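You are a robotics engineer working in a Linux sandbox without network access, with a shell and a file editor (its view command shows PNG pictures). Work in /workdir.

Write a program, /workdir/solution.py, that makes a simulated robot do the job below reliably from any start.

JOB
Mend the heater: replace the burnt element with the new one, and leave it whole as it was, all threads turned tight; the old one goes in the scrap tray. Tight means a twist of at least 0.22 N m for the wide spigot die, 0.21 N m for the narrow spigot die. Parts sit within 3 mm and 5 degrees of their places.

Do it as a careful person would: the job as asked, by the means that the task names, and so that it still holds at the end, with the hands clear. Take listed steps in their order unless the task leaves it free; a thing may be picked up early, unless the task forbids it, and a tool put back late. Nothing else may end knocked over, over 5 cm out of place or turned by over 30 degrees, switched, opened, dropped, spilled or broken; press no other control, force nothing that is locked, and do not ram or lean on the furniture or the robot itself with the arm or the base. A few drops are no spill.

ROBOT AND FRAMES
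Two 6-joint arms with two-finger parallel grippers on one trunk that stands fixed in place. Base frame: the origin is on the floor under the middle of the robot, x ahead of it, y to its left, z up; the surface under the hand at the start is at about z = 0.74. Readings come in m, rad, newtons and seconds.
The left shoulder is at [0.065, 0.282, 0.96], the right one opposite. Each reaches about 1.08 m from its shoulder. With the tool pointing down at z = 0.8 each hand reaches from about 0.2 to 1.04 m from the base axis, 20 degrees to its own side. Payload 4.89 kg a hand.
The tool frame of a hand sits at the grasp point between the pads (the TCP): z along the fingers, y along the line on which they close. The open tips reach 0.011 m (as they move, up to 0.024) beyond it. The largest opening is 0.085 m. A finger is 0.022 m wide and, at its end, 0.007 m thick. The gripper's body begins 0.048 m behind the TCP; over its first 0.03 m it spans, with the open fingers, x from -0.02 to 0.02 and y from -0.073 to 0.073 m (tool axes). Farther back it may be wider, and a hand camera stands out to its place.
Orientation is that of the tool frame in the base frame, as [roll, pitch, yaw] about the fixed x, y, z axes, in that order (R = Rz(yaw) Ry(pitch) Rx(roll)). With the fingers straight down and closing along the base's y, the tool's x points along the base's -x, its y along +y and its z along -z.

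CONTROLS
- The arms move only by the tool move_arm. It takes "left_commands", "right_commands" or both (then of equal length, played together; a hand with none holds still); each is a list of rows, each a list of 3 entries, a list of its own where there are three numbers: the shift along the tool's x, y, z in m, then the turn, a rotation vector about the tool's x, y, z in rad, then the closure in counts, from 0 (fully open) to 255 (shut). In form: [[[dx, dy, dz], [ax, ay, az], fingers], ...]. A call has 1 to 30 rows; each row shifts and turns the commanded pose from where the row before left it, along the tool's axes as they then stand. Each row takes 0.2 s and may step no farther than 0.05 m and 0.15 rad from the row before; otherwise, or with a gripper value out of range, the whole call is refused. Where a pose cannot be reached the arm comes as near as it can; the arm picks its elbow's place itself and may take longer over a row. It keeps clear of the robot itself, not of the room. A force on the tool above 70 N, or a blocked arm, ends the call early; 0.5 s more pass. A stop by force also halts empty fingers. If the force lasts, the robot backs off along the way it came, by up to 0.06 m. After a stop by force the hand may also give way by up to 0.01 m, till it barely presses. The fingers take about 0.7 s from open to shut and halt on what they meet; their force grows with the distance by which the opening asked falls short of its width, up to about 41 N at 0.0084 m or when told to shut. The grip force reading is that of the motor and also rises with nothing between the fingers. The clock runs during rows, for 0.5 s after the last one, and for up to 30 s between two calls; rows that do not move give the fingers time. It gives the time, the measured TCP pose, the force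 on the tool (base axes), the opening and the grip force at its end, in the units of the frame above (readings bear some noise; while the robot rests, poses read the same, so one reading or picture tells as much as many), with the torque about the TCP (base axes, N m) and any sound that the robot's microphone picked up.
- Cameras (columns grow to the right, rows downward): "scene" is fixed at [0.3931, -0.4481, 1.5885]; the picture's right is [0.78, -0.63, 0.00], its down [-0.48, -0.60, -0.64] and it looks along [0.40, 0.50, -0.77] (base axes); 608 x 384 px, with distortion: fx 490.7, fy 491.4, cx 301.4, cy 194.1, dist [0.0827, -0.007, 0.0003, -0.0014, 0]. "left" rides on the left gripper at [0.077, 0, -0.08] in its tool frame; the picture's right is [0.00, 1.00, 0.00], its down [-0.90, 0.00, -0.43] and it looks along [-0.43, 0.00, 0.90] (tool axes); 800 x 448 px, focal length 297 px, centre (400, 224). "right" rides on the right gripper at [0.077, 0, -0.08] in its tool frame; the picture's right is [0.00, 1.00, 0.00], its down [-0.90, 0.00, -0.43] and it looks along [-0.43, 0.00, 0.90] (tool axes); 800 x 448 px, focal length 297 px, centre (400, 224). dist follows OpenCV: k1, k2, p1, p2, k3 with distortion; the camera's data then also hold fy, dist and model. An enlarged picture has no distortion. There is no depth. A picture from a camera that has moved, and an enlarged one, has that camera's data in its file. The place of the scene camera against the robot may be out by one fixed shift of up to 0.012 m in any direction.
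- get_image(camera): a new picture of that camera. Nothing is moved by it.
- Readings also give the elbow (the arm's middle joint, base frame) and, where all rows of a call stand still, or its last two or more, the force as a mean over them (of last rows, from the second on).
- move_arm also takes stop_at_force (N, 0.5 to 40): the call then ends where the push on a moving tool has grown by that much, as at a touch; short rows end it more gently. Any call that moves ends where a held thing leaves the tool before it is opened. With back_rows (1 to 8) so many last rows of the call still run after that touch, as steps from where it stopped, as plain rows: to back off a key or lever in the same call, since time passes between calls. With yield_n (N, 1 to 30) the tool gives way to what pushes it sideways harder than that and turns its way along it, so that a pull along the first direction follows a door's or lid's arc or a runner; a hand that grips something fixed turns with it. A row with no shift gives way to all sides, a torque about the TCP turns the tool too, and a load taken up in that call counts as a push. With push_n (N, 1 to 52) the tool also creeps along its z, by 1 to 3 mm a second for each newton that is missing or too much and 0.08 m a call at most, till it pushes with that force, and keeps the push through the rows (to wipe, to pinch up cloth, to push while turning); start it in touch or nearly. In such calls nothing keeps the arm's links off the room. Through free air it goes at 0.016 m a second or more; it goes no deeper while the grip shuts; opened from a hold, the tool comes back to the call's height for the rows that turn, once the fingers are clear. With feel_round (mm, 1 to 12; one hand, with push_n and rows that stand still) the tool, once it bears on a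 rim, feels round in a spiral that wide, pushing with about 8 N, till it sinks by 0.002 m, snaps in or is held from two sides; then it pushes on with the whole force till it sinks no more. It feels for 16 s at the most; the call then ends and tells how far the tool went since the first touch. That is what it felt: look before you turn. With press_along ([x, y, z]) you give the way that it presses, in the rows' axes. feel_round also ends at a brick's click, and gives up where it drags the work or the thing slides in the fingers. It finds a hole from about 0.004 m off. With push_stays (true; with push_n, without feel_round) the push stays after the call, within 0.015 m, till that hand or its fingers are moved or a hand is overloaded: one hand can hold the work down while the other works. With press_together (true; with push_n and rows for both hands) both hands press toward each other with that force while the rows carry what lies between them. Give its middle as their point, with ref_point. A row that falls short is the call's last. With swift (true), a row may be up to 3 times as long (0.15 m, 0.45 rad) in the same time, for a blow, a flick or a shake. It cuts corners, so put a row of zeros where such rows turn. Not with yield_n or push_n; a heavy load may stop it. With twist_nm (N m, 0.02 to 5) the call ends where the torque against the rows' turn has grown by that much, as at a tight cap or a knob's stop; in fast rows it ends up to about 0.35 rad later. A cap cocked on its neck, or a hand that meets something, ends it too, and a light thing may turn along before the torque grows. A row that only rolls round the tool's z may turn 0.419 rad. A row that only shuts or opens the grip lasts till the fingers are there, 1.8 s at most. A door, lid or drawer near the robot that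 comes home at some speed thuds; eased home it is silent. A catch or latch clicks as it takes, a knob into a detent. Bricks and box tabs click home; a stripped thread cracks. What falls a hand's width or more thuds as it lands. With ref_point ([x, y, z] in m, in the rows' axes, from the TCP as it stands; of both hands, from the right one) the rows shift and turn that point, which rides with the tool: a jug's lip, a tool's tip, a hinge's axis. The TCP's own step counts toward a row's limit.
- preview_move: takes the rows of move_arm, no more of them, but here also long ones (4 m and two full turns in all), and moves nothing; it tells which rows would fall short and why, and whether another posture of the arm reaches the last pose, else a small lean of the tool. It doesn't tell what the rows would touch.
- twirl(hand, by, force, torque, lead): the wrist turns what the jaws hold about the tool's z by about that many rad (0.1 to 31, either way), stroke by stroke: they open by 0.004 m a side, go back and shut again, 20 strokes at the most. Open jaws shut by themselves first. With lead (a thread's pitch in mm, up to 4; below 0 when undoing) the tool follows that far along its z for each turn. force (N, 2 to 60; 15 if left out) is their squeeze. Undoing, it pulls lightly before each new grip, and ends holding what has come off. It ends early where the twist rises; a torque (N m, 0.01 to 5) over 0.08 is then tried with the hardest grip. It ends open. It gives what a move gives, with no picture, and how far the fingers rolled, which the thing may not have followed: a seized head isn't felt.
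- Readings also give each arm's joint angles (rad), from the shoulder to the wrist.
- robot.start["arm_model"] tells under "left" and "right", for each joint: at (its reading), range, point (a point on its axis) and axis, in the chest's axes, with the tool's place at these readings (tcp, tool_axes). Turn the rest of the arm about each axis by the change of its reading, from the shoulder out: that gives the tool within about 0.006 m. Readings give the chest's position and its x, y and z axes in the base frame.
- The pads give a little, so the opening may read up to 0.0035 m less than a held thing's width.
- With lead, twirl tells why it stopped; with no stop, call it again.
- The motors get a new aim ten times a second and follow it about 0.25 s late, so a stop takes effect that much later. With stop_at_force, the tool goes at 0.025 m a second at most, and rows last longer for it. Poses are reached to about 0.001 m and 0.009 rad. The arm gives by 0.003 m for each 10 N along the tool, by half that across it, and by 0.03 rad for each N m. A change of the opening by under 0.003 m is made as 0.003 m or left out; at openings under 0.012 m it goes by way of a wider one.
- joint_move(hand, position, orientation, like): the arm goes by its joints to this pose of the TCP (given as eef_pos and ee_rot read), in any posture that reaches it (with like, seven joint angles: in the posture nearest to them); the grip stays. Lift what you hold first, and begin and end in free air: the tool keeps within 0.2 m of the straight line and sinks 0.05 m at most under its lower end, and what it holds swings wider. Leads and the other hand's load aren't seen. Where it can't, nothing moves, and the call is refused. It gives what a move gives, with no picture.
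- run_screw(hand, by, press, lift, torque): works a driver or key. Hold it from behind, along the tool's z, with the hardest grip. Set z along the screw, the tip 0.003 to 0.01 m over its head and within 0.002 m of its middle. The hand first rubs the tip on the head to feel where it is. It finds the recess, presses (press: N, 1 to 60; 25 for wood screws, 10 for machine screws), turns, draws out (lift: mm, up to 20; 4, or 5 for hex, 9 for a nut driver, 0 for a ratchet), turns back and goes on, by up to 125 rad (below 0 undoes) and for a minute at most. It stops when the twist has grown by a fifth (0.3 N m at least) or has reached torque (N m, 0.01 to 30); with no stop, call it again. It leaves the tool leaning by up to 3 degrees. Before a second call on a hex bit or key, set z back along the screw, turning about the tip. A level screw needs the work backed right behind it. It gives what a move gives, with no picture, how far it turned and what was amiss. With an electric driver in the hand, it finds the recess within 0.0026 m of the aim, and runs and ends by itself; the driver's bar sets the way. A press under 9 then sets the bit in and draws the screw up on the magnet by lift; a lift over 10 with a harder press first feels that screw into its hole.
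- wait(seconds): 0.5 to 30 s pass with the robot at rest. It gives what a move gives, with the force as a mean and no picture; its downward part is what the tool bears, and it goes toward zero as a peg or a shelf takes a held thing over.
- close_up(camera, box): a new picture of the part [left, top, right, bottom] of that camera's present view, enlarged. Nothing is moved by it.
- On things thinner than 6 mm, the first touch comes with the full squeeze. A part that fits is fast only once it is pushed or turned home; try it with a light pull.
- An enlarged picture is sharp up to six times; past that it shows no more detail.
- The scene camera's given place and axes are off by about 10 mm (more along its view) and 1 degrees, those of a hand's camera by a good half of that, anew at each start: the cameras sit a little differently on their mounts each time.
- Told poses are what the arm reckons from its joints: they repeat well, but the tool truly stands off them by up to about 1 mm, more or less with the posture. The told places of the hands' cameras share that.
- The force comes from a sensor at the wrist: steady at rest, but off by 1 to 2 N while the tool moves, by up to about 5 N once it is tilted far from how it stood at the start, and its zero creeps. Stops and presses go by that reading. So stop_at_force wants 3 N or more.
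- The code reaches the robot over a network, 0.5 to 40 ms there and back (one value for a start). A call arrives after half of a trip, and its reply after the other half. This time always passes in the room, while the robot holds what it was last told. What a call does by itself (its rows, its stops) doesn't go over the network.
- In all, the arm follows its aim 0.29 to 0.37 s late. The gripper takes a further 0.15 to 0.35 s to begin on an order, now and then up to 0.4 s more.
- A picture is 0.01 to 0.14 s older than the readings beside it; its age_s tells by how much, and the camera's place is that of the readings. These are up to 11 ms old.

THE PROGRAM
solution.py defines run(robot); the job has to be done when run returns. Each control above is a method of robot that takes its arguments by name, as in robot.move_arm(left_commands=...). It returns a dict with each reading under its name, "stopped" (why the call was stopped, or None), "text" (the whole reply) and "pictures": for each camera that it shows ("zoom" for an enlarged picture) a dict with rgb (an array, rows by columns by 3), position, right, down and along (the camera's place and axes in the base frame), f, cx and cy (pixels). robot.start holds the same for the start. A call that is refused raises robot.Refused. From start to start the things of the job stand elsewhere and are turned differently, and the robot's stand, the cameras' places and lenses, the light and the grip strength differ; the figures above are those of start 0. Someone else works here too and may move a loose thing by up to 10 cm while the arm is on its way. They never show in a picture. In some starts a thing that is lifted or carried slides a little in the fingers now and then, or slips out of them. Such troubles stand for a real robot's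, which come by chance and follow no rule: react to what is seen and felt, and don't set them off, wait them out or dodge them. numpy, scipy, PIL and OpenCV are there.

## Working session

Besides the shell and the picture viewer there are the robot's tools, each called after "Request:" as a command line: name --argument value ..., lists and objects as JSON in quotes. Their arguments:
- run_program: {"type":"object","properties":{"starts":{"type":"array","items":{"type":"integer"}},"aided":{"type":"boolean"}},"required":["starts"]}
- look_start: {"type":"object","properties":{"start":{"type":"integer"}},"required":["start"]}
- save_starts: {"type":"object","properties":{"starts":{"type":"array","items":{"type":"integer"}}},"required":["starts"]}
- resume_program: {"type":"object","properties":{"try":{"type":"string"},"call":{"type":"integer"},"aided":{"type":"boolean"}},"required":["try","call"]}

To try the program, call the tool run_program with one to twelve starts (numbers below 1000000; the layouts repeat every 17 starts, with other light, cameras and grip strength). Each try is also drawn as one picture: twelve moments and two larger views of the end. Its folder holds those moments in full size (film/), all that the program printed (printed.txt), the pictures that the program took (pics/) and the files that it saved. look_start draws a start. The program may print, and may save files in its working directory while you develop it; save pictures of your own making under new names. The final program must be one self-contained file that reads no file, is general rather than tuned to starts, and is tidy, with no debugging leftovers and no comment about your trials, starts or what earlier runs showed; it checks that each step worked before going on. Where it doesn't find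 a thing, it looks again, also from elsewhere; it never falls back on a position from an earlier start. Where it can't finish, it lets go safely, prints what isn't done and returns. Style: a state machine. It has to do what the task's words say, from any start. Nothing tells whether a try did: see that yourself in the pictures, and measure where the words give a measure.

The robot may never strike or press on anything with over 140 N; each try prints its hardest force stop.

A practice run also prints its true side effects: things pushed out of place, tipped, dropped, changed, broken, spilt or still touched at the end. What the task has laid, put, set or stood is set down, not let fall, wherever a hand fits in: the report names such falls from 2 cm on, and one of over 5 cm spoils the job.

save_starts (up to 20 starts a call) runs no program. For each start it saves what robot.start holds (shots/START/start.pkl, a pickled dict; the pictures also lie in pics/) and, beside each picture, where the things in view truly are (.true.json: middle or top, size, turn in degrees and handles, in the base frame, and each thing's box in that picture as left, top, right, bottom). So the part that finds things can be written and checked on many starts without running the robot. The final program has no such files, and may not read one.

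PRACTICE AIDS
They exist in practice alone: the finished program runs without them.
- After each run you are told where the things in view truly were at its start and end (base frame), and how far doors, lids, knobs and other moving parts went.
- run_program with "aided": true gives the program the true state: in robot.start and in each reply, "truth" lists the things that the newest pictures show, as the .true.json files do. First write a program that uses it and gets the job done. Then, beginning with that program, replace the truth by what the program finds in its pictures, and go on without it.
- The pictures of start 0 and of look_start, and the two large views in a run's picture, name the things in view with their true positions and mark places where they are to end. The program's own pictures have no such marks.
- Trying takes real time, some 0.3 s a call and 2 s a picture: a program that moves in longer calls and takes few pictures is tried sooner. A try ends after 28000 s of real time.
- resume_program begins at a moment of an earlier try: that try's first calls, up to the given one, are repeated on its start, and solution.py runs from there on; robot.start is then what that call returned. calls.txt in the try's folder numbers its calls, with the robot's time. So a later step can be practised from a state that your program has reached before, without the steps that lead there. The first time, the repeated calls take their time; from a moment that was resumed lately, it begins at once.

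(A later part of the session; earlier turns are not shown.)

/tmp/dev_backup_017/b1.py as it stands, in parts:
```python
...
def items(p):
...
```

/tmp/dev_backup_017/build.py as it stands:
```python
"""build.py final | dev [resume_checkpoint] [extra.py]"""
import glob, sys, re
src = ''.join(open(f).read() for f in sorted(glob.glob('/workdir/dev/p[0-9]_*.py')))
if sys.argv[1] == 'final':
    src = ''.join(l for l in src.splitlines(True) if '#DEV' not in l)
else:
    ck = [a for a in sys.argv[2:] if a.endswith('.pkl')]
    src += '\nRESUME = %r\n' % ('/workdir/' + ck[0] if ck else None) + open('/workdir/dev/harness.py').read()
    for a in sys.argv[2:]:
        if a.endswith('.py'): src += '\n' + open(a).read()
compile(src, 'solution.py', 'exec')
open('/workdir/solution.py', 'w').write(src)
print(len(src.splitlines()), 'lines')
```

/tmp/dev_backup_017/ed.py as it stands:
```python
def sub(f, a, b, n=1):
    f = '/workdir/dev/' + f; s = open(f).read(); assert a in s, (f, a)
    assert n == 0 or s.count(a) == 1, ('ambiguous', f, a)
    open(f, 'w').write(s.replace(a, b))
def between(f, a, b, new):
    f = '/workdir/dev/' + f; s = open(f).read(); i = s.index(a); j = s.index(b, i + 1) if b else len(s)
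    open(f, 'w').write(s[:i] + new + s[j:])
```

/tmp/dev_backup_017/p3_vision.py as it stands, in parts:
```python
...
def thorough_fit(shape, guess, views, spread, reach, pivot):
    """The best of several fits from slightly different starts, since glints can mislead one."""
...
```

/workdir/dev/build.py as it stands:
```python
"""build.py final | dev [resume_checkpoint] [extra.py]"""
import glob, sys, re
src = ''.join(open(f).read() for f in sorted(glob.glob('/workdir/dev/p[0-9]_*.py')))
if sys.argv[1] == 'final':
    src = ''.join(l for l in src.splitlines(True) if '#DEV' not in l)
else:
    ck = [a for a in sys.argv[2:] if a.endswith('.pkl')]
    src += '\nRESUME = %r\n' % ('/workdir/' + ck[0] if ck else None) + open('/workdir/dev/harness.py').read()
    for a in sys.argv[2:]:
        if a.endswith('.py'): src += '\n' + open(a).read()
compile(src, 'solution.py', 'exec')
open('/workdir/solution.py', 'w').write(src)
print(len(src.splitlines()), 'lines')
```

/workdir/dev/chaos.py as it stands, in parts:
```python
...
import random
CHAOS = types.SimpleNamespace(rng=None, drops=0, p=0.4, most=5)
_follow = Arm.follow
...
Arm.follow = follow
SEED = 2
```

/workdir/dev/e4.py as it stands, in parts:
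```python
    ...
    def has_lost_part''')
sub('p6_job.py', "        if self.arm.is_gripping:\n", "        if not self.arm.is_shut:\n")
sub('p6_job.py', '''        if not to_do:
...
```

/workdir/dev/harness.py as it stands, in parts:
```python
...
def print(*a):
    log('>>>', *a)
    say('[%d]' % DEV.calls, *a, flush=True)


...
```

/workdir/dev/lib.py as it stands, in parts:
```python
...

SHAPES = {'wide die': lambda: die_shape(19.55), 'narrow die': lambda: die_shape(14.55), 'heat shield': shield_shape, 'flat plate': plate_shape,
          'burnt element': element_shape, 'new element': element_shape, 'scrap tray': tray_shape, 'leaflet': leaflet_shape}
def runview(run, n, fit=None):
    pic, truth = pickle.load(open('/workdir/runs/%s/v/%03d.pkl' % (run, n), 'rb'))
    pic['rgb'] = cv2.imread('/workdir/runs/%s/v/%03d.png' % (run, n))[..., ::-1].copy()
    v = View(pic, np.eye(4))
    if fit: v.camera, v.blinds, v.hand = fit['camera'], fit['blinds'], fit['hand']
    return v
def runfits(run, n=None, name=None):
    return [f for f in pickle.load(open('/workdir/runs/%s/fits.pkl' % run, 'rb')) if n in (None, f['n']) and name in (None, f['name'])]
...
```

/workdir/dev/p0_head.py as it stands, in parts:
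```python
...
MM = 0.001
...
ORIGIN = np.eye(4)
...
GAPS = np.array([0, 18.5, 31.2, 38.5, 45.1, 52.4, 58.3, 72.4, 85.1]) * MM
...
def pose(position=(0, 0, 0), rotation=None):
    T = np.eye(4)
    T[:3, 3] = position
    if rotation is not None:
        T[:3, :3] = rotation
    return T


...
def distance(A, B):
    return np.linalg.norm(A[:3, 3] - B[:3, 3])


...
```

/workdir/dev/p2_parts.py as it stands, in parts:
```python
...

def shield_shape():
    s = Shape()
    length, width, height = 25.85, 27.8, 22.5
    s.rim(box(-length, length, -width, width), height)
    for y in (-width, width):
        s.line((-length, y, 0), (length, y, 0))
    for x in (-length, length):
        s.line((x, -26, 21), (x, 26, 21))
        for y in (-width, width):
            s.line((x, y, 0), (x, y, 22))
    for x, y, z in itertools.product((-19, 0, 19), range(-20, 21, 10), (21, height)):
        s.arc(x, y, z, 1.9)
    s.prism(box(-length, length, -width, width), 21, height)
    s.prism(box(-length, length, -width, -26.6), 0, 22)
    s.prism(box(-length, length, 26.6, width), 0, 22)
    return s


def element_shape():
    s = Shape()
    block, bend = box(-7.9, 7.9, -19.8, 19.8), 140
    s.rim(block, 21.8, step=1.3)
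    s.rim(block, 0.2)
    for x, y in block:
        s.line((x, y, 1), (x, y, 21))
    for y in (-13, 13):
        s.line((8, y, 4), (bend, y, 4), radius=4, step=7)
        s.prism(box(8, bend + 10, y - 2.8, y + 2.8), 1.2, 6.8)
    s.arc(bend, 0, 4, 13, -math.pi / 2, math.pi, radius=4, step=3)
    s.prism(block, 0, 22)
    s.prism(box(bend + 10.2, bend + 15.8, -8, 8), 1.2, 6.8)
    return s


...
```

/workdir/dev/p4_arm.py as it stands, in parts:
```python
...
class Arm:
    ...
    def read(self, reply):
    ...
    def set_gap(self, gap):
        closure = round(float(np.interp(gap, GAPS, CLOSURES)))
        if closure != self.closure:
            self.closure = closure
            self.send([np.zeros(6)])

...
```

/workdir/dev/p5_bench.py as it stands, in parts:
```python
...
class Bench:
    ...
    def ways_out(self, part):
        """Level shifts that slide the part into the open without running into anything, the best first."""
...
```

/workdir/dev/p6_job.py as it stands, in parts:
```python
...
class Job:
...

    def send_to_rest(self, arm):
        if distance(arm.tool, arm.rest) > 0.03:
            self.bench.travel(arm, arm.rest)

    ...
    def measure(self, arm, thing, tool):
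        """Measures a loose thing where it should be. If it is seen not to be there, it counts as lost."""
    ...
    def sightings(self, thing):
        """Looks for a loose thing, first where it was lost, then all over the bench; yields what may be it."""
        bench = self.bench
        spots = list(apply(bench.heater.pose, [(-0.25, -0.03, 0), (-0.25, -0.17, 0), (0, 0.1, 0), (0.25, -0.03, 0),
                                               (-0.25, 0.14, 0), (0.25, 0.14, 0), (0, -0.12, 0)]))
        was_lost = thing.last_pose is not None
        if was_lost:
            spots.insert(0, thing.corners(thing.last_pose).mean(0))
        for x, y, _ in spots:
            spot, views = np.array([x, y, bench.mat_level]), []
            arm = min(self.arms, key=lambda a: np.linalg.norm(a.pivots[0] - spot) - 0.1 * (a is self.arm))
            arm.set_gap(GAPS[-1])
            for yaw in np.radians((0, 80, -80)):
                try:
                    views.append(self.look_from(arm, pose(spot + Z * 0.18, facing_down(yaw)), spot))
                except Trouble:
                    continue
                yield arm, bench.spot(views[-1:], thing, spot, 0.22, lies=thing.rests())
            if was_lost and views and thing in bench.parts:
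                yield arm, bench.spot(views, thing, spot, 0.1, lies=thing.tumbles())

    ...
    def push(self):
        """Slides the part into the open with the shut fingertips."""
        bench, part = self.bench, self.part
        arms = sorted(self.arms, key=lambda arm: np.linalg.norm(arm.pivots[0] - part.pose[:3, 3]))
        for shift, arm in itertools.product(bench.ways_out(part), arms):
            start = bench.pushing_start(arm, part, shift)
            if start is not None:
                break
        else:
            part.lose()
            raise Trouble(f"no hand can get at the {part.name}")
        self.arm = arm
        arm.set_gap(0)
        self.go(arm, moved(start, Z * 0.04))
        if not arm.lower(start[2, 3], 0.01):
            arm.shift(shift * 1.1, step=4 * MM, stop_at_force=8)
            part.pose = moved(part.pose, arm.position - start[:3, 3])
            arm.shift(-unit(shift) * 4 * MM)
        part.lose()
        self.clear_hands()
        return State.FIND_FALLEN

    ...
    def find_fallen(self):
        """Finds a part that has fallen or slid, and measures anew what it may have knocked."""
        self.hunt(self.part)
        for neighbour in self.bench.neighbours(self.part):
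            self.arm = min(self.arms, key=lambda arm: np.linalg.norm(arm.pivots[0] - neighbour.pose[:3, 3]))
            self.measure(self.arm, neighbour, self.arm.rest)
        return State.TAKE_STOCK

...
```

```bash
cd /workdir/dev && cat > /tmp/e2.py <<'EOF'
import sys; sys.path.insert(0, '/workdir/dev')
from ed import *
sub('p6_job.py', """    def send_to_rest(self, arm):""", '''    def arms_for(self, point):
        """Both arms, the handier one for this point first."""
        return sorted(self.arms, key=lambda arm: np.linalg.norm(arm.pivots[0] - point) - 0.1 * (arm is self.arm))

    def send_to_rest(self, arm):''')
sub('p6_job.py', "            arm = min(self.arms, key=lambda a: np.linalg.norm(a.pivots[0] - spot) - 0.1 * (a is self.arm))\n", "            arm = self.arms_for(spot)[0]\n")
sub('p6_job.py', """        arms = sorted(self.arms, key=lambda arm: np.linalg.norm(arm.pivots[0] - part.pose[:3, 3]))
        for shift, arm in itertools.product(bench.ways_out(part), arms):""", """        for shift, arm in itertools.product(bench.ways_out(part), self.arms_for(part.pose[:3, 3])):""")
sub('p6_job.py', """            self.arm = min(self.arms, key=lambda arm: np.linalg.norm(arm.pivots[0] - neighbour.pose[:3, 3]))
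            self.measure(self.arm, neighbour, self.arm.rest)
""", """            arm = self.arms_for(neighbour.pose[:3, 3])[0]
            arm.set_gap(GAPS[-1])
            self.measure(arm, neighbour, arm.rest)
""")
EOF
python3 /tmp/e2.py; ls /workdir/runs | head -80; ls /workdir/runs/019* | head -30; cat qs.py; cat showfit.py
```

```text
002_start1
003_start1
004_start1
005_start1
006_start1
007_start1
008_start1
009_start1
010_start1
011_start1
012_start1
013_start1
014_start12
014_start14
014_start2
014_start6
015_start0
015_start10
015_start12
015_start13
015_start14
015_start15
015_start2
015_start4
016_start0
016_start10
016_start12
016_start13
016_start14
016_start15
016_start2
016_start3
016_start4
016_start5
017_start1
017_start11
017_start12
017_start14
017_start16
017_start4
017_start6
017_start7
017_start8
017_start9
018_start100
018_start101
018_start102
018_start103
018_start104
018_start105
018_start106
018_start107
018_start108
018_start109
018_start110
018_start111
019_start200
019_start201
019_start202
019_start203
019_start204
019_start205
019_start206
019_start207
019_start208
019_start209
019_start210
019_start211
020_start200
021_start200
022_start200
023_start200
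024_start200
/workdir/runs/019_start200:
calls.txt
ck
film
film.png
fits.pkl
log.txt
pics
printed.txt
solution.py
v

/workdir/runs/019_start201:
calls.txt
ck
film
film.png
fits.pkl
log.txt
pics
printed.txt
solution.py
v

/workdir/runs/019_start202:
calls.txt
ck
film
film.png
fits.pkl
"""qs.py runprefix - lowest best-quality per (state, thing)"""
import sys, re, glob, collections
acc = collections.defaultdict(list)
for f in sorted(sum([glob.glob('/workdir/runs/%s_start*/log.txt' % p) for p in sys.argv[1:]], [])):
    best = {}; st = None
    for l in open(f):
        m = re.match(r'\[(\d+) \S+ \S+ (\w+)', l)
        if m: st = m[2]
        m = re.match(r' +fit p(\S+) (.{13}) (\w+) +q(\S+) s(\S+)', l)
        if m and st not in ('SURVEY', 'CALIBRATE'):
            k = (st, m[2].strip(), m[1])
            if st == 'TAKE_STOCK' and ',' not in m[1]: continue
            if k not in best or float(m[4]) > best[k][0]: best[k] = (float(m[4]), float(m[5]))
    for (st, name, p), (q, s) in best.items(): acc[name, st].append((q, s, f.split('/')[3], p))
for k in sorted(acc):
    v = sorted(acc[k]); print('%-14s %-12s n%3d med %.2f minshare %.2f low:' % (*k, len(v), v[len(v) // 2][0], min(x[1] for x in v)), *['%.2f(%s p%s)' % (q, r.replace('_start', ':'), p) for q, s, r, p in v[:3]])
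"""showfit.py run out.png ncols scale n[:k] ...   (k-th fit of picture n; default best)"""
from lib import *
run, out, nc, sc = sys.argv[1], sys.argv[2], int(sys.argv[3]), float(sys.argv[4])
ims = []
for a in sys.argv[5:]:
    n, _, k = a.partition(':'); fs = runfits(run, int(n))
    if not fs: v = runview(run, int(n)); ims.append(overlay(v, [], sc)); continue
    f = fs[int(k)] if k else max(fs, key=lambda f: f['q'])
    v = runview(run, int(n), f); im = overlay(v, [(shape_of(f), f['pose'])], sc)
    cv2.putText(im, '%s %s q%.2f' % (a, f['name'], f['q']), (4, 16), 0, 0.5, (0, 255, 255), 1); ims.append(im)
tile(ims, nc, out)
```

```bash
cd /workdir/dev && cat > tshield.py <<'EOF'
"""re-fit recorded shield fits with the present shape; compare quality and pose"""
from lib import *
import collections
new = shield_shape()
src = open('bak024/p2_parts.py').read(); i = src.index('def shield_shape'); j = src.index('def element_shape')
exec(src[i:j].replace('shield_shape', 'old_shape')); old = old_shape()
for run in sys.argv[1:]:
    best = {}
    for f in runfits(run, name='heat shield'):
        if f['n'] not in best or f['q'] > best[f['n']]['q']: best[f['n']] = f
    out = []
    for n, f in best.items():
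        if f['q'] < 0.3: continue
        v = runview(run, n, f)
        a, b = (thorough_fit(s, f['guess'], [v], f['spread'], 4 * MM, ORIGIN) for s in (old, new))
        out.append('%d%s %.2f>%.2f(%.1f)' % (n, 'U' if f['pose'][2, 2] < -.5 else 'S' if f['pose'][2, 2] < .9 else '', a.quality, b.quality, 1000 * distance(a.pose, b.pose)))
    print(run, *out)
EOF
python3 tshield.py 018_start10{0,1,2,3,4,5,6,7} 019_start{202,207,211}
```

```text
018_start100 31 0.84>0.84(0.0) 32 0.88>0.88(0.0) 33 0.88>0.88(0.0) 34 0.91>0.91(0.1) 68 0.89>0.89(0.1) 69 0.92>0.92(0.0) 70 0.93>0.93(0.0) 71 0.86>0.86(0.0) 72 0.88>0.88(0.0) 73 0.83>0.81(0.0) 74 0.77>0.77(0.1) 75 0.77>0.77(0.2)
018_start101 31 0.82>0.82(0.0) 32 0.82>0.81(0.0) 33 0.88>0.88(0.1) 34 0.94>0.94(0.0) 68 0.87>0.87(0.1) 69 0.93>0.93(0.1) 70 0.90>0.91(0.0) 71 0.84>0.84(0.0) 72 0.83>0.82(0.0) 73 0.82>0.80(0.0) 74 0.82>0.82(0.0) 75 0.81>0.81(0.2)
018_start102 31 0.81>0.81(0.0) 32 0.82>0.84(0.0) 33 0.87>0.87(0.1) 34 0.94>0.94(0.0) 68 0.87>0.87(0.0) 69 0.93>0.93(0.0) 70 0.90>0.90(0.0) 71 0.80>0.80(0.0) 72 0.83>0.84(0.0) 73 0.81>0.79(0.0) 74 0.79>0.79(0.1) 75 0.79>0.79(0.2)
018_start103 31 0.77>0.78(0.0) 32 0.81>0.81(0.0) 33 0.87>0.87(0.0) 34 0.92>0.92(0.0) 68 0.86>0.86(0.0) 69 0.93>0.93(0.0) 70 0.90>0.90(0.0) 71 0.83>0.82(0.0) 72 0.83>0.83(0.0) 73 0.76>0.76(0.0) 74 0.79>0.79(0.1) 75 0.79>0.79(0.2)
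018_start104 31 0.77>0.78(0.0) 32 0.85>0.84(0.0) 33 0.86>0.86(0.0) 34 0.91>0.91(0.1) 68 0.86>0.86(0.0) 69 0.92>0.92(0.1) 70 0.89>0.89(0.0) 71 0.82>0.83(0.0) 72 0.86>0.86(0.0) 73 0.77>0.77(0.0) 74 0.78>0.79(0.1) 75 0.77>0.78(0.2)
018_start105 31 0.77>0.75(0.0) 32 0.83>0.83(0.0) 33 0.89>0.89(0.0) 34 0.92>0.92(0.1) 77 0.86>0.86(0.0) 78 0.92>0.92(0.1) 79 0.88>0.89(0.0) 80 0.81>0.81(0.0) 81 0.82>0.83(0.0) 82 0.78>0.76(0.0) 83 0.80>0.80(0.0) 84 0.79>0.79(0.2)
018_start106 32 0.78>0.78(0.0) 33 0.84>0.84(0.0) 34 0.85>0.85(0.0) 35 0.93>0.93(0.1) 69 0.85>0.85(0.0) 70 0.93>0.92(0.1) 71 0.89>0.89(0.0) 72 0.83>0.84(0.0) 73 0.84>0.85(0.0) 74 0.77>0.77(0.0) 75 0.90>0.89(0.0) 76 0.93>0.91(0.0)
018_start107 31 0.79>0.79(0.0) 32 0.82>0.82(0.0) 33 0.86>0.86(0.1) 34 0.92>0.92(0.1) 68 0.84>0.84(0.0) 69 0.92>0.92(0.1) 70 0.88>0.88(0.1) 71 0.82>0.82(0.0) 72 0.80>0.80(0.0) 73 0.77>0.78(0.0) 74 0.80>0.80(0.0) 75 0.80>0.81(0.2)
019_start202 31 0.84>0.84(0.0) 32 0.85>0.85(0.0) 33 0.90>0.90(0.0) 34 0.93>0.93(0.0) 140 0.90>0.90(0.0) 141 0.93>0.93(0.0) 142 0.92>0.92(0.1) 143 0.87>0.87(0.0) 144 0.85>0.86(0.0) 145U 0.92>0.91(0.6) 146U 0.75>0.86(0.6) 147U 0.75>0.84(0.7) 148U 0.80>0.88(0.6) 149U 0.77>0.86(0.5) 150U 0.84>0.90(0.4) 151U 0.77>0.86(0.5) 152U 0.74>0.85(0.7) 153U 0.77>0.79(0.7) 154U 0.68>0.76(0.4) 155U 0.80>0.89(0.6) 156U 0.77>0.86(0.8) 157U 0.90>0.85(1.0) 158U 0.75>0.82(0.5) 159U 0.67>0.77(1.0) 160U 0.76>0.86(0.6) 161U 0.73>0.84(0.6) 162U 0.72>0.75(0.1) 163U 0.82>0.88(0.7) 164U 0.76>0.84(0.6) 165U 0.76>0.75(0.1) 166U 0.76>0.81(0.6) 167U 0.70>0.80(0.6) 168U 0.80>0.89(0.9) 169U 0.79>0.87(0.6) 170U 0.77>0.68(0.9)
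019_start207 31 0.81>0.82(0.0) 32U 0.80>0.88(0.5) 33U 0.85>0.88(2.7) 34U 0.78>0.87(0.5) 35U 0.83>0.89(3.7) 36U 0.90>0.93(3.1) 37U 0.76>0.82(5.6) 38U 0.81>0.87(0.9) 39U 0.93>0.93(3.1) 40U 0.90>0.94(0.3) 41U 0.84>0.88(7.6) 42U 0.90>0.92(3.0) 43U 0.74>0.81(5.2) 44U 0.85>0.88(1.1) 45U 0.86>0.93(2.4) 46U 0.88>0.94(0.3) 47U 0.79>0.82(4.8) 48U 0.77>0.80(4.0) 49U 0.65>0.80(3.7) 50U 0.79>0.88(0.5) 51U 0.86>0.91(1.9) 52U 0.88>0.91(0.6) 53U 0.77>0.87(0.7) 54U 0.78>0.88(0.8) 55U 0.85>0.89(0.5) 56U 0.77>0.78(5.5) 57U 0.68>0.80(0.8) 58U 0.65>0.79(0.2) 59U 0.76>0.84(0.5) 60U 0.72>0.83(0.2) 61U 0.75>0.85(3.4) 62U 0.87>0.90(3.5)
019_start211 31 0.28>0.11(3.4) 32 0.78>0.79(0.3) 33S 0.40>0.39(0.1) 34S 0.39>0.39(0.0) 35 0.83>0.83(0.2) 36 0.75>0.66(0.5) 37S 0.37>0.33(0.1) 38S 0.39>0.39(0.1) 39 0.86>0.86(0.0) 40 0.82>0.84(0.0) 42 0.84>0.84(0.0) 43U 0.75>0.77(2.2) 44U 0.78>0.86(0.5) 45U 0.74>0.84(0.5) 46U 0.86>0.88(6.9) 47U 0.88>0.94(3.3) 48U 0.77>0.84(0.5) 49U 0.78>0.87(0.6) 50U 0.76>0.85(0.6) 51U 0.87>0.88(3.2) 52U 0.87>0.94(3.2) 53U 0.72>0.82(0.7) 54U 0.78>0.87(0.6) 55U 0.76>0.85(0.6) 56U 0.80>0.88(0.3) 57U 0.86>0.86(3.3) 58U 0.62>0.79(0.4) 59U 0.71>0.81(2.7) 60U 0.71>0.82(0.7) 61U 0.83>0.89(0.3) 62U 0.86>0.87(3.2) 63U 0.69>0.78(0.3) 64U 0.72>0.82(1.0) 65U 0.71>0.82(0.7) 66U 0.89>0.89(2.6) 67U 0.90>0.93(3.1)
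```

```bash
cd /workdir/dev && (timeout 500 python3 tdrop.py "range(0,40)" > /tmp/td0.txt 2>&1 &) ; timeout 200 python3 tflip.py; cat x1.py | head -12 >/dev/null; sleep 120; cut -c1-260 /tmp/td0.txt
```

```text
0 ok L14 flat plate (-151.9 56.3 -30.0 | 0.0 0.0 84.2) ['heat>MAT(0,0,w56) 1s', 'flat>HEATER(0,180,w48) 0s']
1 ok L8 new element (53.6 -72.4 -10.2 | -90.0 0.0 -11.2) ['new>MAT(90,-90,w16) 5s']
2 FAIL no push L14 heat shield (-80.1 -63.8 -2.2 | -90.0 0.0 6.2) []
/workdir/dev/tdrop.py:48: UserWarning: Gimbal lock detected. Setting third angle to zero since it is not possible to uniquely determine all angles.
  if step(job, log) is State.CHECK: res = 'ok'; break
3 ok L13 narrow die (-35.0 76.0 -14.1 | 90.0 -0.0 -46.1) ['narrow>MAT(90,-45,w30) 9s', 'narrow>MAT(30,0,w30) 1s']
4 ok L12 narrow die (-70.1 63.8 0.0 | 180.0 0.0 -5.2) ['narrow>MAT(150,0,w30) 13s', 'narrow>MAT(30,0,w30) 2s']
5 ok L11 wide die (115.4 20.5 -30.0 | 0.0 0.0 -2.0) ['wide>HEATER(0,-45,w40) 0s']
6 ok L7 new element (107.5 -16.7 -30.0 | 0.0 0.0 2.6) ['new>HEATER(20,0,w40) 2s']
7 FAIL no push L16 flat plate (-75.1 63.5 -30.0 | 0.0 0.0 -0.4) ['heat>MAT(0,0,w56) 1s', 'room:wide>MAT(0,0,w40) 19s', 'room:heat>MAT(0,0,w56) 11s']
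```

```bash
cd /workdir/dev && cut -c1-260 /tmp/td0.txt; nproc; uptime; ps aux --sort=-%cpu | head -5; echo $OMP_NUM_THREADS $OPENBLAS_NUM_THREADS
```

```text
0 ok L14 flat plate (-151.9 56.3 -30.0 | 0.0 0.0 84.2) ['heat>MAT(0,0,w56) 1s', 'flat>HEATER(0,180,w48) 0s']
1 ok L8 new element (53.6 -72.4 -10.2 | -90.0 0.0 -11.2) ['new>MAT(90,-90,w16) 5s']
2 FAIL no push L14 heat shield (-80.1 -63.8 -2.2 | -90.0 0.0 6.2) []
/workdir/dev/tdrop.py:48: UserWarning: Gimbal lock detected. Setting third angle to zero since it is not possible to uniquely determine all angles.
  if step(job, log) is State.CHECK: res = 'ok'; break
3 ok L13 narrow die (-35.0 76.0 -14.1 | 90.0 -0.0 -46.1) ['narrow>MAT(90,-45,w30) 9s', 'narrow>MAT(30,0,w30) 1s']
4 ok L12 narrow die (-70.1 63.8 0.0 | 180.0 0.0 -5.2) ['narrow>MAT(150,0,w30) 13s', 'narrow>MAT(30,0,w30) 2s']
5 ok L11 wide die (115.4 20.5 -30.0 | 0.0 0.0 -2.0) ['wide>HEATER(0,-45,w40) 0s']
6 ok L7 new element (107.5 -16.7 -30.0 | 0.0 0.0 2.6) ['new>HEATER(20,0,w40) 2s']
7 FAIL no push L16 flat plate (-75.1 63.5 -30.0 | 0.0 0.0 -0.4) ['heat>MAT(0,0,w56) 1s', 'room:wide>MAT(0,0,w40) 19s', 'room:heat>MAT(0,0,w56) 11s']
8 ok L12 flat plate (-161.1 -49.0 -30.0 | 0.0 0.0 -41.7) ['PUSH flat plate [ 27. -13.   0.] 105s', 'flat>MAT(30,180,w48) 54s']
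9 ok L7 wide die (-107.0 -64.9 0.0 | 180.0 0.0 151.4) ['wide>MAT(120,45,w40) 24s', 'wide>MAT(150,0,w40) 32s', 'wide>MAT(30,0,w40) 1s']
<sys>:0: UserWarning: Gimbal lock detected. Setting third angle to zero since it is not possible to uniquely determine all angles.
10 ok L13 narrow die (15.5 -65.1 -14.1 | 7.1 90.0 0.0) ['narrow>MAT(90,90,w30) 3s', 'narrow>MAT(90,180,w30) 4s', 'narrow>MAT(60,180,w30) 2s']
11 ok L2 wide die (-88.1 61.0 0.0 | 180.0 0.0 21.9) ['wide>MAT(150,0,w40) 5s', 'wide>MAT(30,0,w40) 1s']
12 ok L10 heat shield (-6.9 -75.9 -30.0 | 0.0 0.0 7.6) ['flat>MAT(0,180,w48) 1s', 'burnt>TRAY(0,180,w40) 0s', 'new>HEATER(0,180,w40) 0s', 'flat>HEATER(0,180,w48) 0s', 'heat>MAT(10,90,w52) 4s']
2
 03:28:36 up 16:45,  0 users,  load average: 0.00, 0.42, 0.65
USER       PID %CPU %MEM    VSZ   RSS TTY      STAT START   TIME COMMAND
root      5203  0.3  0.0      0     0 ?        I    00:01   0:39 [kdamond.0]
root         1  0.2  0.3  65644 13520 ?        S<Ll Jan02   2:33 /process_api --firecracker-init --addr 0.0.0.0:2024 --max-ws-buffer-size 32768 --block-local-connections --log-vsock-port 5002 --control-vsock-port 5001 --listen-vsock-port 2024 --tcp-readiness-only --auth-required
root      6319  0.0  0.0      0     0 ?        I    02:09   0:00 [kworker/0:0-events_freezable]
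```

```bash
cd /workdir/dev && export OMP_NUM_THREADS=1 OPENBLAS_NUM_THREADS=1 && (timeout 4000 python3 tdrop.py "range(13,70)" > /tmp/td1.txt 2>&1 &) ; (timeout 1500 python3 -u tflip.py > /tmp/tf.txt 2>&1 &); sed -i 's/p=0.4, most=5/p=0.35, most=3/; s/^SEED = 2/SEED = 3/' chaos.py && python3 build.py dev /workdir/dev/chaos.py
```

```text
2248 lines
```

Request:
run_program --starts '[300,301,302,303,304,305,306,307,308,309,310,311]' --aided true

```text
start 300: the program ran to its end; ended at 916 s after 633 calls; force stops 0; side effects: none; picture: runs/025_start300/film.png
truly, at the start (base frame, m): element middle [0.791, -0.267, 0.76], turned -47.0 degrees; flat plate half middle [0.734, 0.013, 0.799], turned -90.0 degrees; perforated heat shield middle [0.734, -0.078, 0.799], turned -90.0 degrees; wide spigot die middle [0.734, -0.01, 0.819], turned -90.0 degrees; narrow spigot die middle [0.734, 0.056, 0.819], turned -90.0 degrees; scrap top [0.649, -0.253, 0.754], turned -90.0 degrees; scrap tray middle [0.649, -0.253, 0.762], turned -90.0 degrees; grooved plate half middle [0.734, -0.009, 0.797], turned -90.0 degrees
truly, at the end (base frame, m): element middle [0.734, -0.003, 0.796], turned -91.0 degrees; flat plate half middle [0.735, 0.013, 0.799], turned -91.0 degrees; perforated heat shield middle [0.733, -0.078, 0.799], turned -91.0 degrees; wide spigot die middle [0.734, -0.01, 0.819], turned 178.0 degrees; narrow spigot die middle [0.735, 0.056, 0.819], turned 176.0 degrees; burnt element middle [0.651, -0.252, 0.764], turned -90.0 degrees; scrap top [0.649, -0.253, 0.754], turned -90.0 degrees; scrap tray middle [0.649, -0.253, 0.762], turned -90.0 degrees
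[303] SEAT: the new element has slipped out of the fingers
[633] The heater is mended.
[633] done: calls 633 sim 916.3 real 2027

start 301: the program ran to its end; ended at 1098 s after 712 calls; force stops 0; side effects: none; picture: runs/025_start301/film.png
truly, at the start (base frame, m): element middle [0.91, -0.18, 0.76], turned -77.0 degrees; flat plate half middle [0.884, 0.063, 0.799], turned -90.0 degrees; perforated heat shield middle [0.884, -0.028, 0.799], turned -90.0 degrees; wide spigot die middle [0.884, 0.04, 0.819], turned -90.0 degrees; narrow spigot die middle [0.884, 0.106, 0.819], turned -90.0 degrees; scrap top [0.799, -0.203, 0.754], turned -90.0 degrees; scrap tray middle [0.799, -0.203, 0.762], turned -90.0 degrees
truly, at the end (base frame, m): element middle [0.884, 0.047, 0.796], turned -91.0 degrees; flat plate half middle [0.883, 0.063, 0.799], turned -90.0 degrees; perforated heat shield middle [0.882, -0.028, 0.799], turned -90.0 degrees; wide spigot die middle [0.884, 0.04, 0.819], turned 178.0 degrees; narrow spigot die middle [0.885, 0.106, 0.819], turned 178.0 degrees; burnt element middle [0.799, -0.202, 0.764], turned -90.0 degrees; scrap top [0.799, -0.203, 0.754], turned -90.0 degrees; scrap tray middle [0.799, -0.203, 0.762], turned -90.0 degrees
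[214] SET_DOWN: the heat shield has slipped out of the fingers
[346] SEAT: the flat plate has slipped out of the fingers
[388] TAKE: the flat plate does not sit right in the fingers
[454] SEAT: the flat plate has slipped out of the fingers
[712] The heater is mended.
[712] done: calls 712 sim 1098.1 real 2497

start 302: the program ran to its end; ended at 1156 s after 720 calls; force stops 0; side effects: none; picture: runs/025_start302/film.png
truly, at the start (base frame, m): element middle [0.775, -0.26, 0.76], turned -95.0 degrees; flat plate half middle [0.684, -0.037, 0.799], turned -90.0 degrees; perforated heat shield middle [0.684, -0.128, 0.799], turned -90.0 degrees; wide spigot die middle [0.684, -0.06, 0.819], turned -90.0 degrees; narrow spigot die middle [0.684, 0.006, 0.819], turned -90.0 degrees; scrap top [0.599, -0.303, 0.754], turned -90.0 degrees; scrap tray middle [0.599, -0.303, 0.762], turned -90.0 degrees; grooved plate half middle [0.684, -0.059, 0.797], turned -90.0 degrees; rework kit board middle [0.694, -0.058, 0.765], turned -90.0 degrees
truly, at the end (base frame, m): element middle [0.684, -0.052, 0.796], turned -91.0 degrees; flat plate half middle [0.685, -0.037, 0.799], turned -91.0 degrees; perforated heat shield middle [0.683, -0.128, 0.799], turned -91.0 degrees; wide spigot die middle [0.684, -0.06, 0.819], turned 50.0 degrees; narrow spigot die middle [0.685, 0.006, 0.819], turned 177.0 degrees; burnt element middle [0.601, -0.301, 0.764], turned -90.0 degrees; scrap top [0.599, -0.303, 0.754], turned -90.0 degrees; scrap tray middle [0.599, -0.303, 0.762], turned -90.0 degrees; grooved plate half middle [0.684, -0.059, 0.797], turned -91.0 degrees; rework kit board middle [0.694, -0.058, 0.765], turned -90.0 degrees
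[166] SET_DOWN: the wide die has slipped out of the fingers
[242] SET_DOWN: the heat shield has slipped out of the fingers
[301] SET_DOWN: the burnt element has slipped out of the fingers
[420] SEAT: the flat plate has slipped out of the fingers
[720] The heater is mended.
[720] done: calls 720 sim 1155.6 real 2889

start 303: the program ran to its end; ended at 1027 s after 655 calls; force stops 0; side effects: none; picture: runs/025_start303/film.png
truly, at the start (base frame, m): element middle [0.908, -0.249, 0.76], turned 164.0 degrees; flat plate half middle [0.734, 0.063, 0.799], turned -90.0 degrees; perforated heat shield middle [0.734, -0.028, 0.799], turned -90.0 degrees; wide spigot die middle [0.734, 0.04, 0.819], turned -90.0 degrees; narrow spigot die middle [0.734, 0.106, 0.819], turned -90.0 degrees; burnt element middle [0.734, 0.047, 0.796], turned -90.0 degrees; scrap top [0.639, 0.058, 0.754], turned 98.0 degrees; scrap tray middle [0.639, 0.058, 0.762], turned 98.0 degrees; grooved plate half middle [0.734, 0.041, 0.797], turned -90.0 degrees; rework kit board middle [0.744, 0.042, 0.765], turned -90.0 degrees
truly, at the end (base frame, m): element middle [0.733, 0.047, 0.796], turned -91.0 degrees; flat plate half middle [0.733, 0.062, 0.799], turned -91.0 degrees; perforated heat shield middle [0.732, -0.028, 0.799], turned -90.0 degrees; wide spigot die middle [0.734, 0.04, 0.819], turned 176.0 degrees; narrow spigot die middle [0.735, 0.106, 0.819], turned -174.0 degrees; burnt element middle [0.64, 0.059, 0.764], turned -82.0 degrees; scrap top [0.639, 0.058, 0.754], turned 98.0 degrees; scrap tray middle [0.639, 0.058, 0.762], turned 98.0 degrees
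[121] SET_DOWN: the narrow die has slipped out of the fingers
[357] SEAT: the flat plate has slipped out of the fingers
[403] SEAT: the heat shield has slipped out of the fingers
[655] The heater is mended.
[655] done: calls 655 sim 1026.7 real 2422

start 304: the program ran to its end; ended at 1093 s after 687 calls; force stops 0; side effects: none; picture: runs/025_start304/film.png
truly, at the start (base frame, m): element middle [0.701, -0.263, 0.76], turned 78.0 degrees; flat plate half middle [0.634, 0.013, 0.799], turned -90.0 degrees; perforated heat shield middle [0.634, -0.078, 0.799], turned -90.0 degrees; wide spigot die middle [0.634, -0.01, 0.819], turned -90.0 degrees; narrow spigot die middle [0.634, 0.056, 0.819], turned -90.0 degrees; burnt element middle [0.634, -0.003, 0.796], turned -90.0 degrees; scrap top [0.549, -0.253, 0.754], turned -90.0 degrees; grooved plate half middle [0.634, -0.009, 0.797], turned -90.0 degrees; rework kit board middle [0.644, -0.008, 0.765], turned -90.0 degrees; scrap tray middle [0.549, -0.253, 0.762], turned -90.0 degrees
truly, at the end (base frame, m): element middle [0.634, -0.003, 0.796], turned -91.0 degrees; flat plate half middle [0.634, 0.012, 0.799], turned -91.0 degrees; perforated heat shield middle [0.633, -0.078, 0.799], turned -91.0 degrees; wide spigot die middle [0.634, -0.01, 0.819], turned -125.0 degrees; narrow spigot die middle [0.635, 0.056, 0.819], turned 178.0 degrees; burnt element middle [0.55, -0.252, 0.764], turned -90.0 degrees; scrap top [0.549, -0.253, 0.754], turned -90.0 degrees; scrap tray middle [0.549, -0.253, 0.762], turned -90.0 degrees; grooved plate half middle [0.634, -0.009, 0.797], turned -91.0 degrees
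[163] SET_DOWN: the wide die has slipped out of the fingers
[266] SET_DOWN: the flat plate has slipped out of the fingers
[311] SET_DOWN: the flat plate has slipped out of the fingers
[687] The heater is mended.
[687] done: calls 687 sim 1092.6 real 2498

start 305: the program ran to its end; ended at 342 s after 199 calls; force stops 0; side effects: rw wide is still touched; picture: runs/025_start305/film.png
truly, at the start (base frame, m): element middle [0.727, -0.271, 0.76], turned -110.0 degrees; flat plate half middle [0.684, -0.037, 0.799], turned -90.0 degrees; perforated heat shield middle [0.684, -0.128, 0.799], turned -90.0 degrees; wide spigot die middle [0.684, -0.06, 0.819], turned -90.0 degrees; narrow spigot die middle [0.684, 0.006, 0.819], turned -90.0 degrees; scrap top [0.599, -0.303, 0.754], turned -90.0 degrees; scrap tray middle [0.599, -0.303, 0.762], turned -90.0 degrees; grooved plate half middle [0.684, -0.059, 0.797], turned -90.0 degrees; rework kit board middle [0.694, -0.058, 0.765], turned -90.0 degrees
truly, at the end (base frame, m): element middle [0.727, -0.271, 0.76], turned -110.0 degrees; flat plate half middle [0.684, -0.037, 0.799], turned -89.0 degrees; perforated heat shield middle [0.686, -0.128, 0.799], turned -89.0 degrees; wide spigot die middle [0.684, -0.06, 0.819], turned 178.0 degrees; narrow spigot die middle [0.624, 0.076, 0.765], turned -175.0 degrees; burnt element middle [0.684, -0.052, 0.796], turned -89.0 degrees; scrap top [0.599, -0.303, 0.754], turned -90.0 degrees; grooved plate half middle [0.684, -0.059, 0.797], turned -89.0 degrees; rework kit board middle [0.694, -0.058, 0.765], turned -90.0 degrees; scrap tray middle [0.599, -0.303, 0.762], turned -90.0 degrees; rework kit leaflet middle [0.977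, -0.047, 0.873], turned -89.0 degrees
[127] LOOSEN: the wide die does not turn
[145] LOOSEN: the wide die does not turn
[163] LOOSEN: the wide die does not turn
[181] LOOSEN: the wide die does not turn
[199] LOOSEN: the wide die does not turn
[199] done: calls 199 sim 341.7 real 880

start 306: the program ran to its end; ended at 1354 s after 857 calls; force stops 0; side effects: none; picture: runs/025_start306/film.png
truly, at the start (base frame, m): element middle [0.848, -0.273, 0.76], turned 107.0 degrees; flat plate half middle [0.784, 0.063, 0.799], turned -90.0 degrees; perforated heat shield middle [0.784, -0.028, 0.799], turned -90.0 degrees; wide spigot die middle [0.784, 0.04, 0.819], turned -90.0 degrees; narrow spigot die middle [0.784, 0.106, 0.819], turned -90.0 degrees; scrap top [0.699, -0.203, 0.754], turned -90.0 degrees; grooved plate half middle [0.784, 0.041, 0.797], turned -90.0 degrees; scrap tray middle [0.699, -0.203, 0.762], turned -90.0 degrees; rework kit board middle [0.794, 0.042, 0.765], turned -90.0 degrees
truly, at the end (base frame, m): element middle [0.783, 0.047, 0.796], turned -91.0 degrees; flat plate half middle [0.784, 0.063, 0.799], turned -91.0 degrees; perforated heat shield middle [0.782, -0.028, 0.799], turned 89.0 degrees; wide spigot die middle [0.784, 0.04, 0.819], turned -178.0 degrees; narrow spigot die middle [0.785, 0.106, 0.819], turned 179.0 degrees; burnt element middle [0.7, -0.202, 0.764], turned -90.0 degrees; scrap top [0.699, -0.203, 0.754], turned -90.0 degrees; scrap tray middle [0.699, -0.203, 0.762], turned -90.0 degrees
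[213] SET_DOWN: the heat shield has slipped out of the fingers
solution.py:1178: UserWarning: Gimbal lock detected. Setting third angle to zero since it is not possible to uniquely determine all angles.
  note_fit(views, thing, guess, spread, fit)  #DEV
[245] SET_DOWN: the heat shield has slipped out of the fingers
[397] SET_DOWN: the burnt element has slipped out of the fingers
[498] AIM: the burnt element cannot be taken as planned
[515] TAKE: the burnt element is not before the fingers
[857] The heater is mended.
[857] done: calls 857 sim 1353.6 real 3054

start 307: the program ran to its end; ended at 991 s after 639 calls; force stops 0; side effects: none; picture: runs/025_start307/film.png
truly, at the start (base frame, m): element middle [0.747, -0.241, 0.76], turned 87.0 degrees; flat plate half middle [0.684, 0.063, 0.799], turned -90.0 degrees; perforated heat shield middle [0.684, -0.028, 0.799], turned -90.0 degrees; wide spigot die middle [0.684, 0.04, 0.819], turned -90.0 degrees; narrow spigot die middle [0.684, 0.106, 0.819], turned -90.0 degrees; burnt element middle [0.684, 0.047, 0.796], turned -90.0 degrees; scrap top [0.599, -0.203, 0.754], turned -90.0 degrees; scrap tray middle [0.599, -0.203, 0.762], turned -90.0 degrees; grooved plate half middle [0.684, 0.041, 0.797], turned -90.0 degrees; rework kit board middle [0.694, 0.042, 0.765], turned -90.0 degrees
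truly, at the end (base frame, m): element middle [0.683, 0.048, 0.796], turned -91.0 degrees; flat plate half middle [0.684, 0.063, 0.799], turned -91.0 degrees; perforated heat shield middle [0.683, -0.028, 0.799], turned -91.0 degrees; wide spigot die middle [0.684, 0.04, 0.819], turned -175.0 degrees; narrow spigot die middle [0.685, 0.106, 0.819], turned 178.0 degrees; burnt element middle [0.6, -0.203, 0.764], turned -90.0 degrees; scrap top [0.599, -0.203, 0.754], turned -90.0 degrees; scrap tray middle [0.599, -0.203, 0.762], turned -90.0 degrees; grooved plate half middle [0.684, 0.041, 0.797], turned -91.0 degrees
[208] SET_DOWN: the heat shield has slipped out of the fingers
[235] SET_DOWN: the flat plate has slipped out of the fingers
[429] SEAT: the wide die has slipped out of the fingers
[639] The heater is mended.
[639] done: calls 639 sim 991.3 real 2226

start 308: the program ran to its end; ended at 1462 s after 935 calls; force stops 0; side effects: none; picture: runs/025_start308/film.png
truly, at the start (base frame, m): element middle [0.84, -0.266, 0.757], turned 126.0 degrees; flat plate half middle [0.634, 0.063, 0.799], turned -90.0 degrees; perforated heat shield middle [0.634, -0.028, 0.799], turned -90.0 degrees; wide spigot die middle [0.634, 0.04, 0.819], turned -90.0 degrees; narrow spigot die middle [0.634, 0.106, 0.819], turned -90.0 degrees; burnt element middle [0.634, 0.048, 0.796], turned -90.0 degrees; scrap top [0.549, -0.203, 0.754], turned -90.0 degrees; scrap tray middle [0.549, -0.203, 0.762], turned -90.0 degrees; grooved plate half middle [0.634, 0.041, 0.797], turned -90.0 degrees; rework kit board middle [0.644, 0.042, 0.765], turned -90.0 degrees
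truly, at the end (base frame, m): element middle [0.634, 0.048, 0.796], turned -90.0 degrees; flat plate half middle [0.634, 0.063, 0.799], turned -91.0 degrees; perforated heat shield middle [0.633, -0.028, 0.799], turned -90.0 degrees; wide spigot die middle [0.634, 0.04, 0.819], turned -175.0 degrees; narrow spigot die middle [0.634, 0.106, 0.819], turned -53.0 degrees; burnt element middle [0.55, -0.202, 0.764], turned -90.0 degrees; scrap top [0.549, -0.203, 0.754], turned -90.0 degrees; scrap tray middle [0.549, -0.203, 0.762], turned -90.0 degrees; grooved plate half middle [0.634, 0.041, 0.797], turned -91.0 degrees; rework kit board middle [0.644, 0.042, 0.765], turned -90.0 degrees
[107] SET_DOWN: the narrow die has slipped out of the fingers
[350] SEAT: the new element has slipped out of the fingers
[451] SEAT: the flat plate has slipped out of the fingers
[559] LIFT: the narrow die has slipped out of the fingers
[632] AIM: the flat plate cannot be taken as planned
[838] TAKE: the narrow die is not before the fingers
[935] The heater is mended.
[935] done: calls 935 sim 1462.5 real 2861

start 309: the program ran to its end; ended at 2278 s after 699 calls; force stops 0; side effects: none; picture: runs/025_start309/film.png
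truly, at the start (base frame, m): element middle [0.794, -0.267, 0.76], turned 70.0 degrees; flat plate half middle [0.684, 0.063, 0.799], turned -90.0 degrees; perforated heat shield middle [0.684, -0.028, 0.799], turned -90.0 degrees; wide spigot die middle [0.684, 0.04, 0.819], turned -90.0 degrees; narrow spigot die middle [0.684, 0.106, 0.819], turned -90.0 degrees; scrap top [0.599, -0.203, 0.754], turned -90.0 degrees; grooved plate half middle [0.684, 0.041, 0.797], turned -90.0 degrees; scrap tray middle [0.599, -0.203, 0.762], turned -90.0 degrees; rework kit board middle [0.694, 0.042, 0.765], turned -90.0 degrees
truly, at the end (base frame, m): element middle [0.794, -0.267, 0.76], turned 70.0 degrees; flat plate half middle [0.618, 0.107, 0.772], turned -101.0 degrees; perforated heat shield middle [0.713, -0.141, 0.761], turned -90.0 degrees; narrow spigot die middle [0.638, 0.171, 0.765], turned -98.0 degrees; burnt element middle [0.684, 0.047, 0.796], turned -90.0 degrees; scrap top [0.599, -0.203, 0.754], turned -90.0 degrees; grooved plate half middle [0.684, 0.041, 0.797], turned -90.0 degrees; rework kit leaflet middle [0.972, 0.069, 0.873], turned -89.0 degrees; rework kit board middle [0.694, 0.042, 0.765], turned -90.0 degrees; scrap tray middle [0.599, -0.203, 0.762], turned -90.0 degrees
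[108] SET_DOWN: the narrow die has slipped out of the fingers
[238] SET_DOWN: the flat plate has slipped out of the fingers
[276] SET_DOWN: the wide die has slipped out of the fingers
[302] TAKE: the wide die is not before the fingers
[426] PUSH: no hand can get at the narrow die
solution.py:1178: UserWarning: Gimbal lock detected. Setting third angle to zero since it is not possible to uniquely determine all angles.
  note_fit(views, thing, guess, spread, fit)  #DEV
[483] TAKE_STOCK: the narrow die is not to be found
[536] TAKE_STOCK: the narrow die is not to be found
[589] TAKE_STOCK: the narrow die is not to be found
[642] TAKE_STOCK: the narrow die is not to be found
[699] TAKE_STOCK: the narrow die is not to be found
[699] done: calls 699 sim 2278.2 real 4146

start 310: the program ran to its end; ended at 974 s after 634 calls; force stops 0; side effects: none; picture: runs/025_start310/film.png
truly, at the start (base frame, m): element middle [0.882, -0.26, 0.76], turned 36.0 degrees; flat plate half middle [0.734, 0.063, 0.799], turned -90.0 degrees; perforated heat shield middle [0.734, -0.028, 0.799], turned -90.0 degrees; wide spigot die middle [0.734, 0.04, 0.819], turned -90.0 degrees; narrow spigot die middle [0.734, 0.106, 0.819], turned -90.0 degrees; scrap top [0.649, -0.203, 0.754], turned -90.0 degrees; scrap tray middle [0.649, -0.203, 0.762], turned -90.0 degrees; grooved plate half middle [0.734, 0.041, 0.797], turned -90.0 degrees; rework kit board middle [0.744, 0.042, 0.765], turned -90.0 degrees
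truly, at the end (base frame, m): element middle [0.733, 0.047, 0.796], turned -91.0 degrees; flat plate half middle [0.734, 0.062, 0.799], turned -91.0 degrees; perforated heat shield middle [0.732, -0.028, 0.799], turned -91.0 degrees; wide spigot die middle [0.734, 0.04, 0.819], turned 178.0 degrees; narrow spigot die middle [0.735, 0.106, 0.819], turned -179.0 degrees; burnt element middle [0.65, -0.202, 0.764], turned -90.0 degrees; scrap top [0.649, -0.203, 0.754], turned -90.0 degrees; scrap tray middle [0.649, -0.203, 0.762], turned -90.0 degrees
[108] SET_DOWN: the narrow die has slipped out of the fingers
[211] SET_DOWN: the heat shield has slipped out of the fingers
[375] SEAT: the flat plate has slipped out of the fingers
[634] The heater is mended.
[634] done: calls 634 sim 974.4 real 2109

start 311: the program ran to its end; ended at 1016 s after 650 calls; force stops 0; side effects: none; picture: runs/025_start311/film.png
truly, at the start (base frame, m): element middle [0.77, -0.255, 0.76], turned 62.0 degrees; flat plate half middle [0.734, 0.063, 0.799], turned -90.0 degrees; perforated heat shield middle [0.734, -0.028, 0.799], turned -90.0 degrees; wide spigot die middle [0.734, 0.04, 0.819], turned -90.0 degrees; narrow spigot die middle [0.734, 0.106, 0.819], turned -90.0 degrees; burnt element middle [0.734, 0.048, 0.796], turned -90.0 degrees; scrap top [0.649, -0.203, 0.754], turned -90.0 degrees; scrap tray middle [0.649, -0.203, 0.762], turned -90.0 degrees; grooved plate half middle [0.734, 0.041, 0.797], turned -90.0 degrees; rework kit board middle [0.744, 0.042, 0.765], turned -90.0 degrees
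truly, at the end (base frame, m): element middle [0.733, 0.048, 0.796], turned -91.0 degrees; flat plate half middle [0.734, 0.063, 0.799], turned -91.0 degrees; perforated heat shield middle [0.733, -0.028, 0.799], turned -91.0 degrees; wide spigot die middle [0.734, 0.04, 0.819], turned 178.0 degrees; narrow spigot die middle [0.735, 0.106, 0.819], turned -174.0 degrees; burnt element middle [0.651, -0.202, 0.764], turned -90.0 degrees; scrap top [0.649, -0.203, 0.754], turned -90.0 degrees; scrap tray middle [0.649, -0.203, 0.762], turned -90.0 degrees
[106] SET_DOWN: the narrow die has slipped out of the fingers
[237] SET_DOWN: the flat plate has slipped out of the fingers
[308] SET_DOWN: the burnt element has slipped out of the fingers
[650] The heater is mended.
[650] done: calls 650 sim 1016.4 real 2562
```

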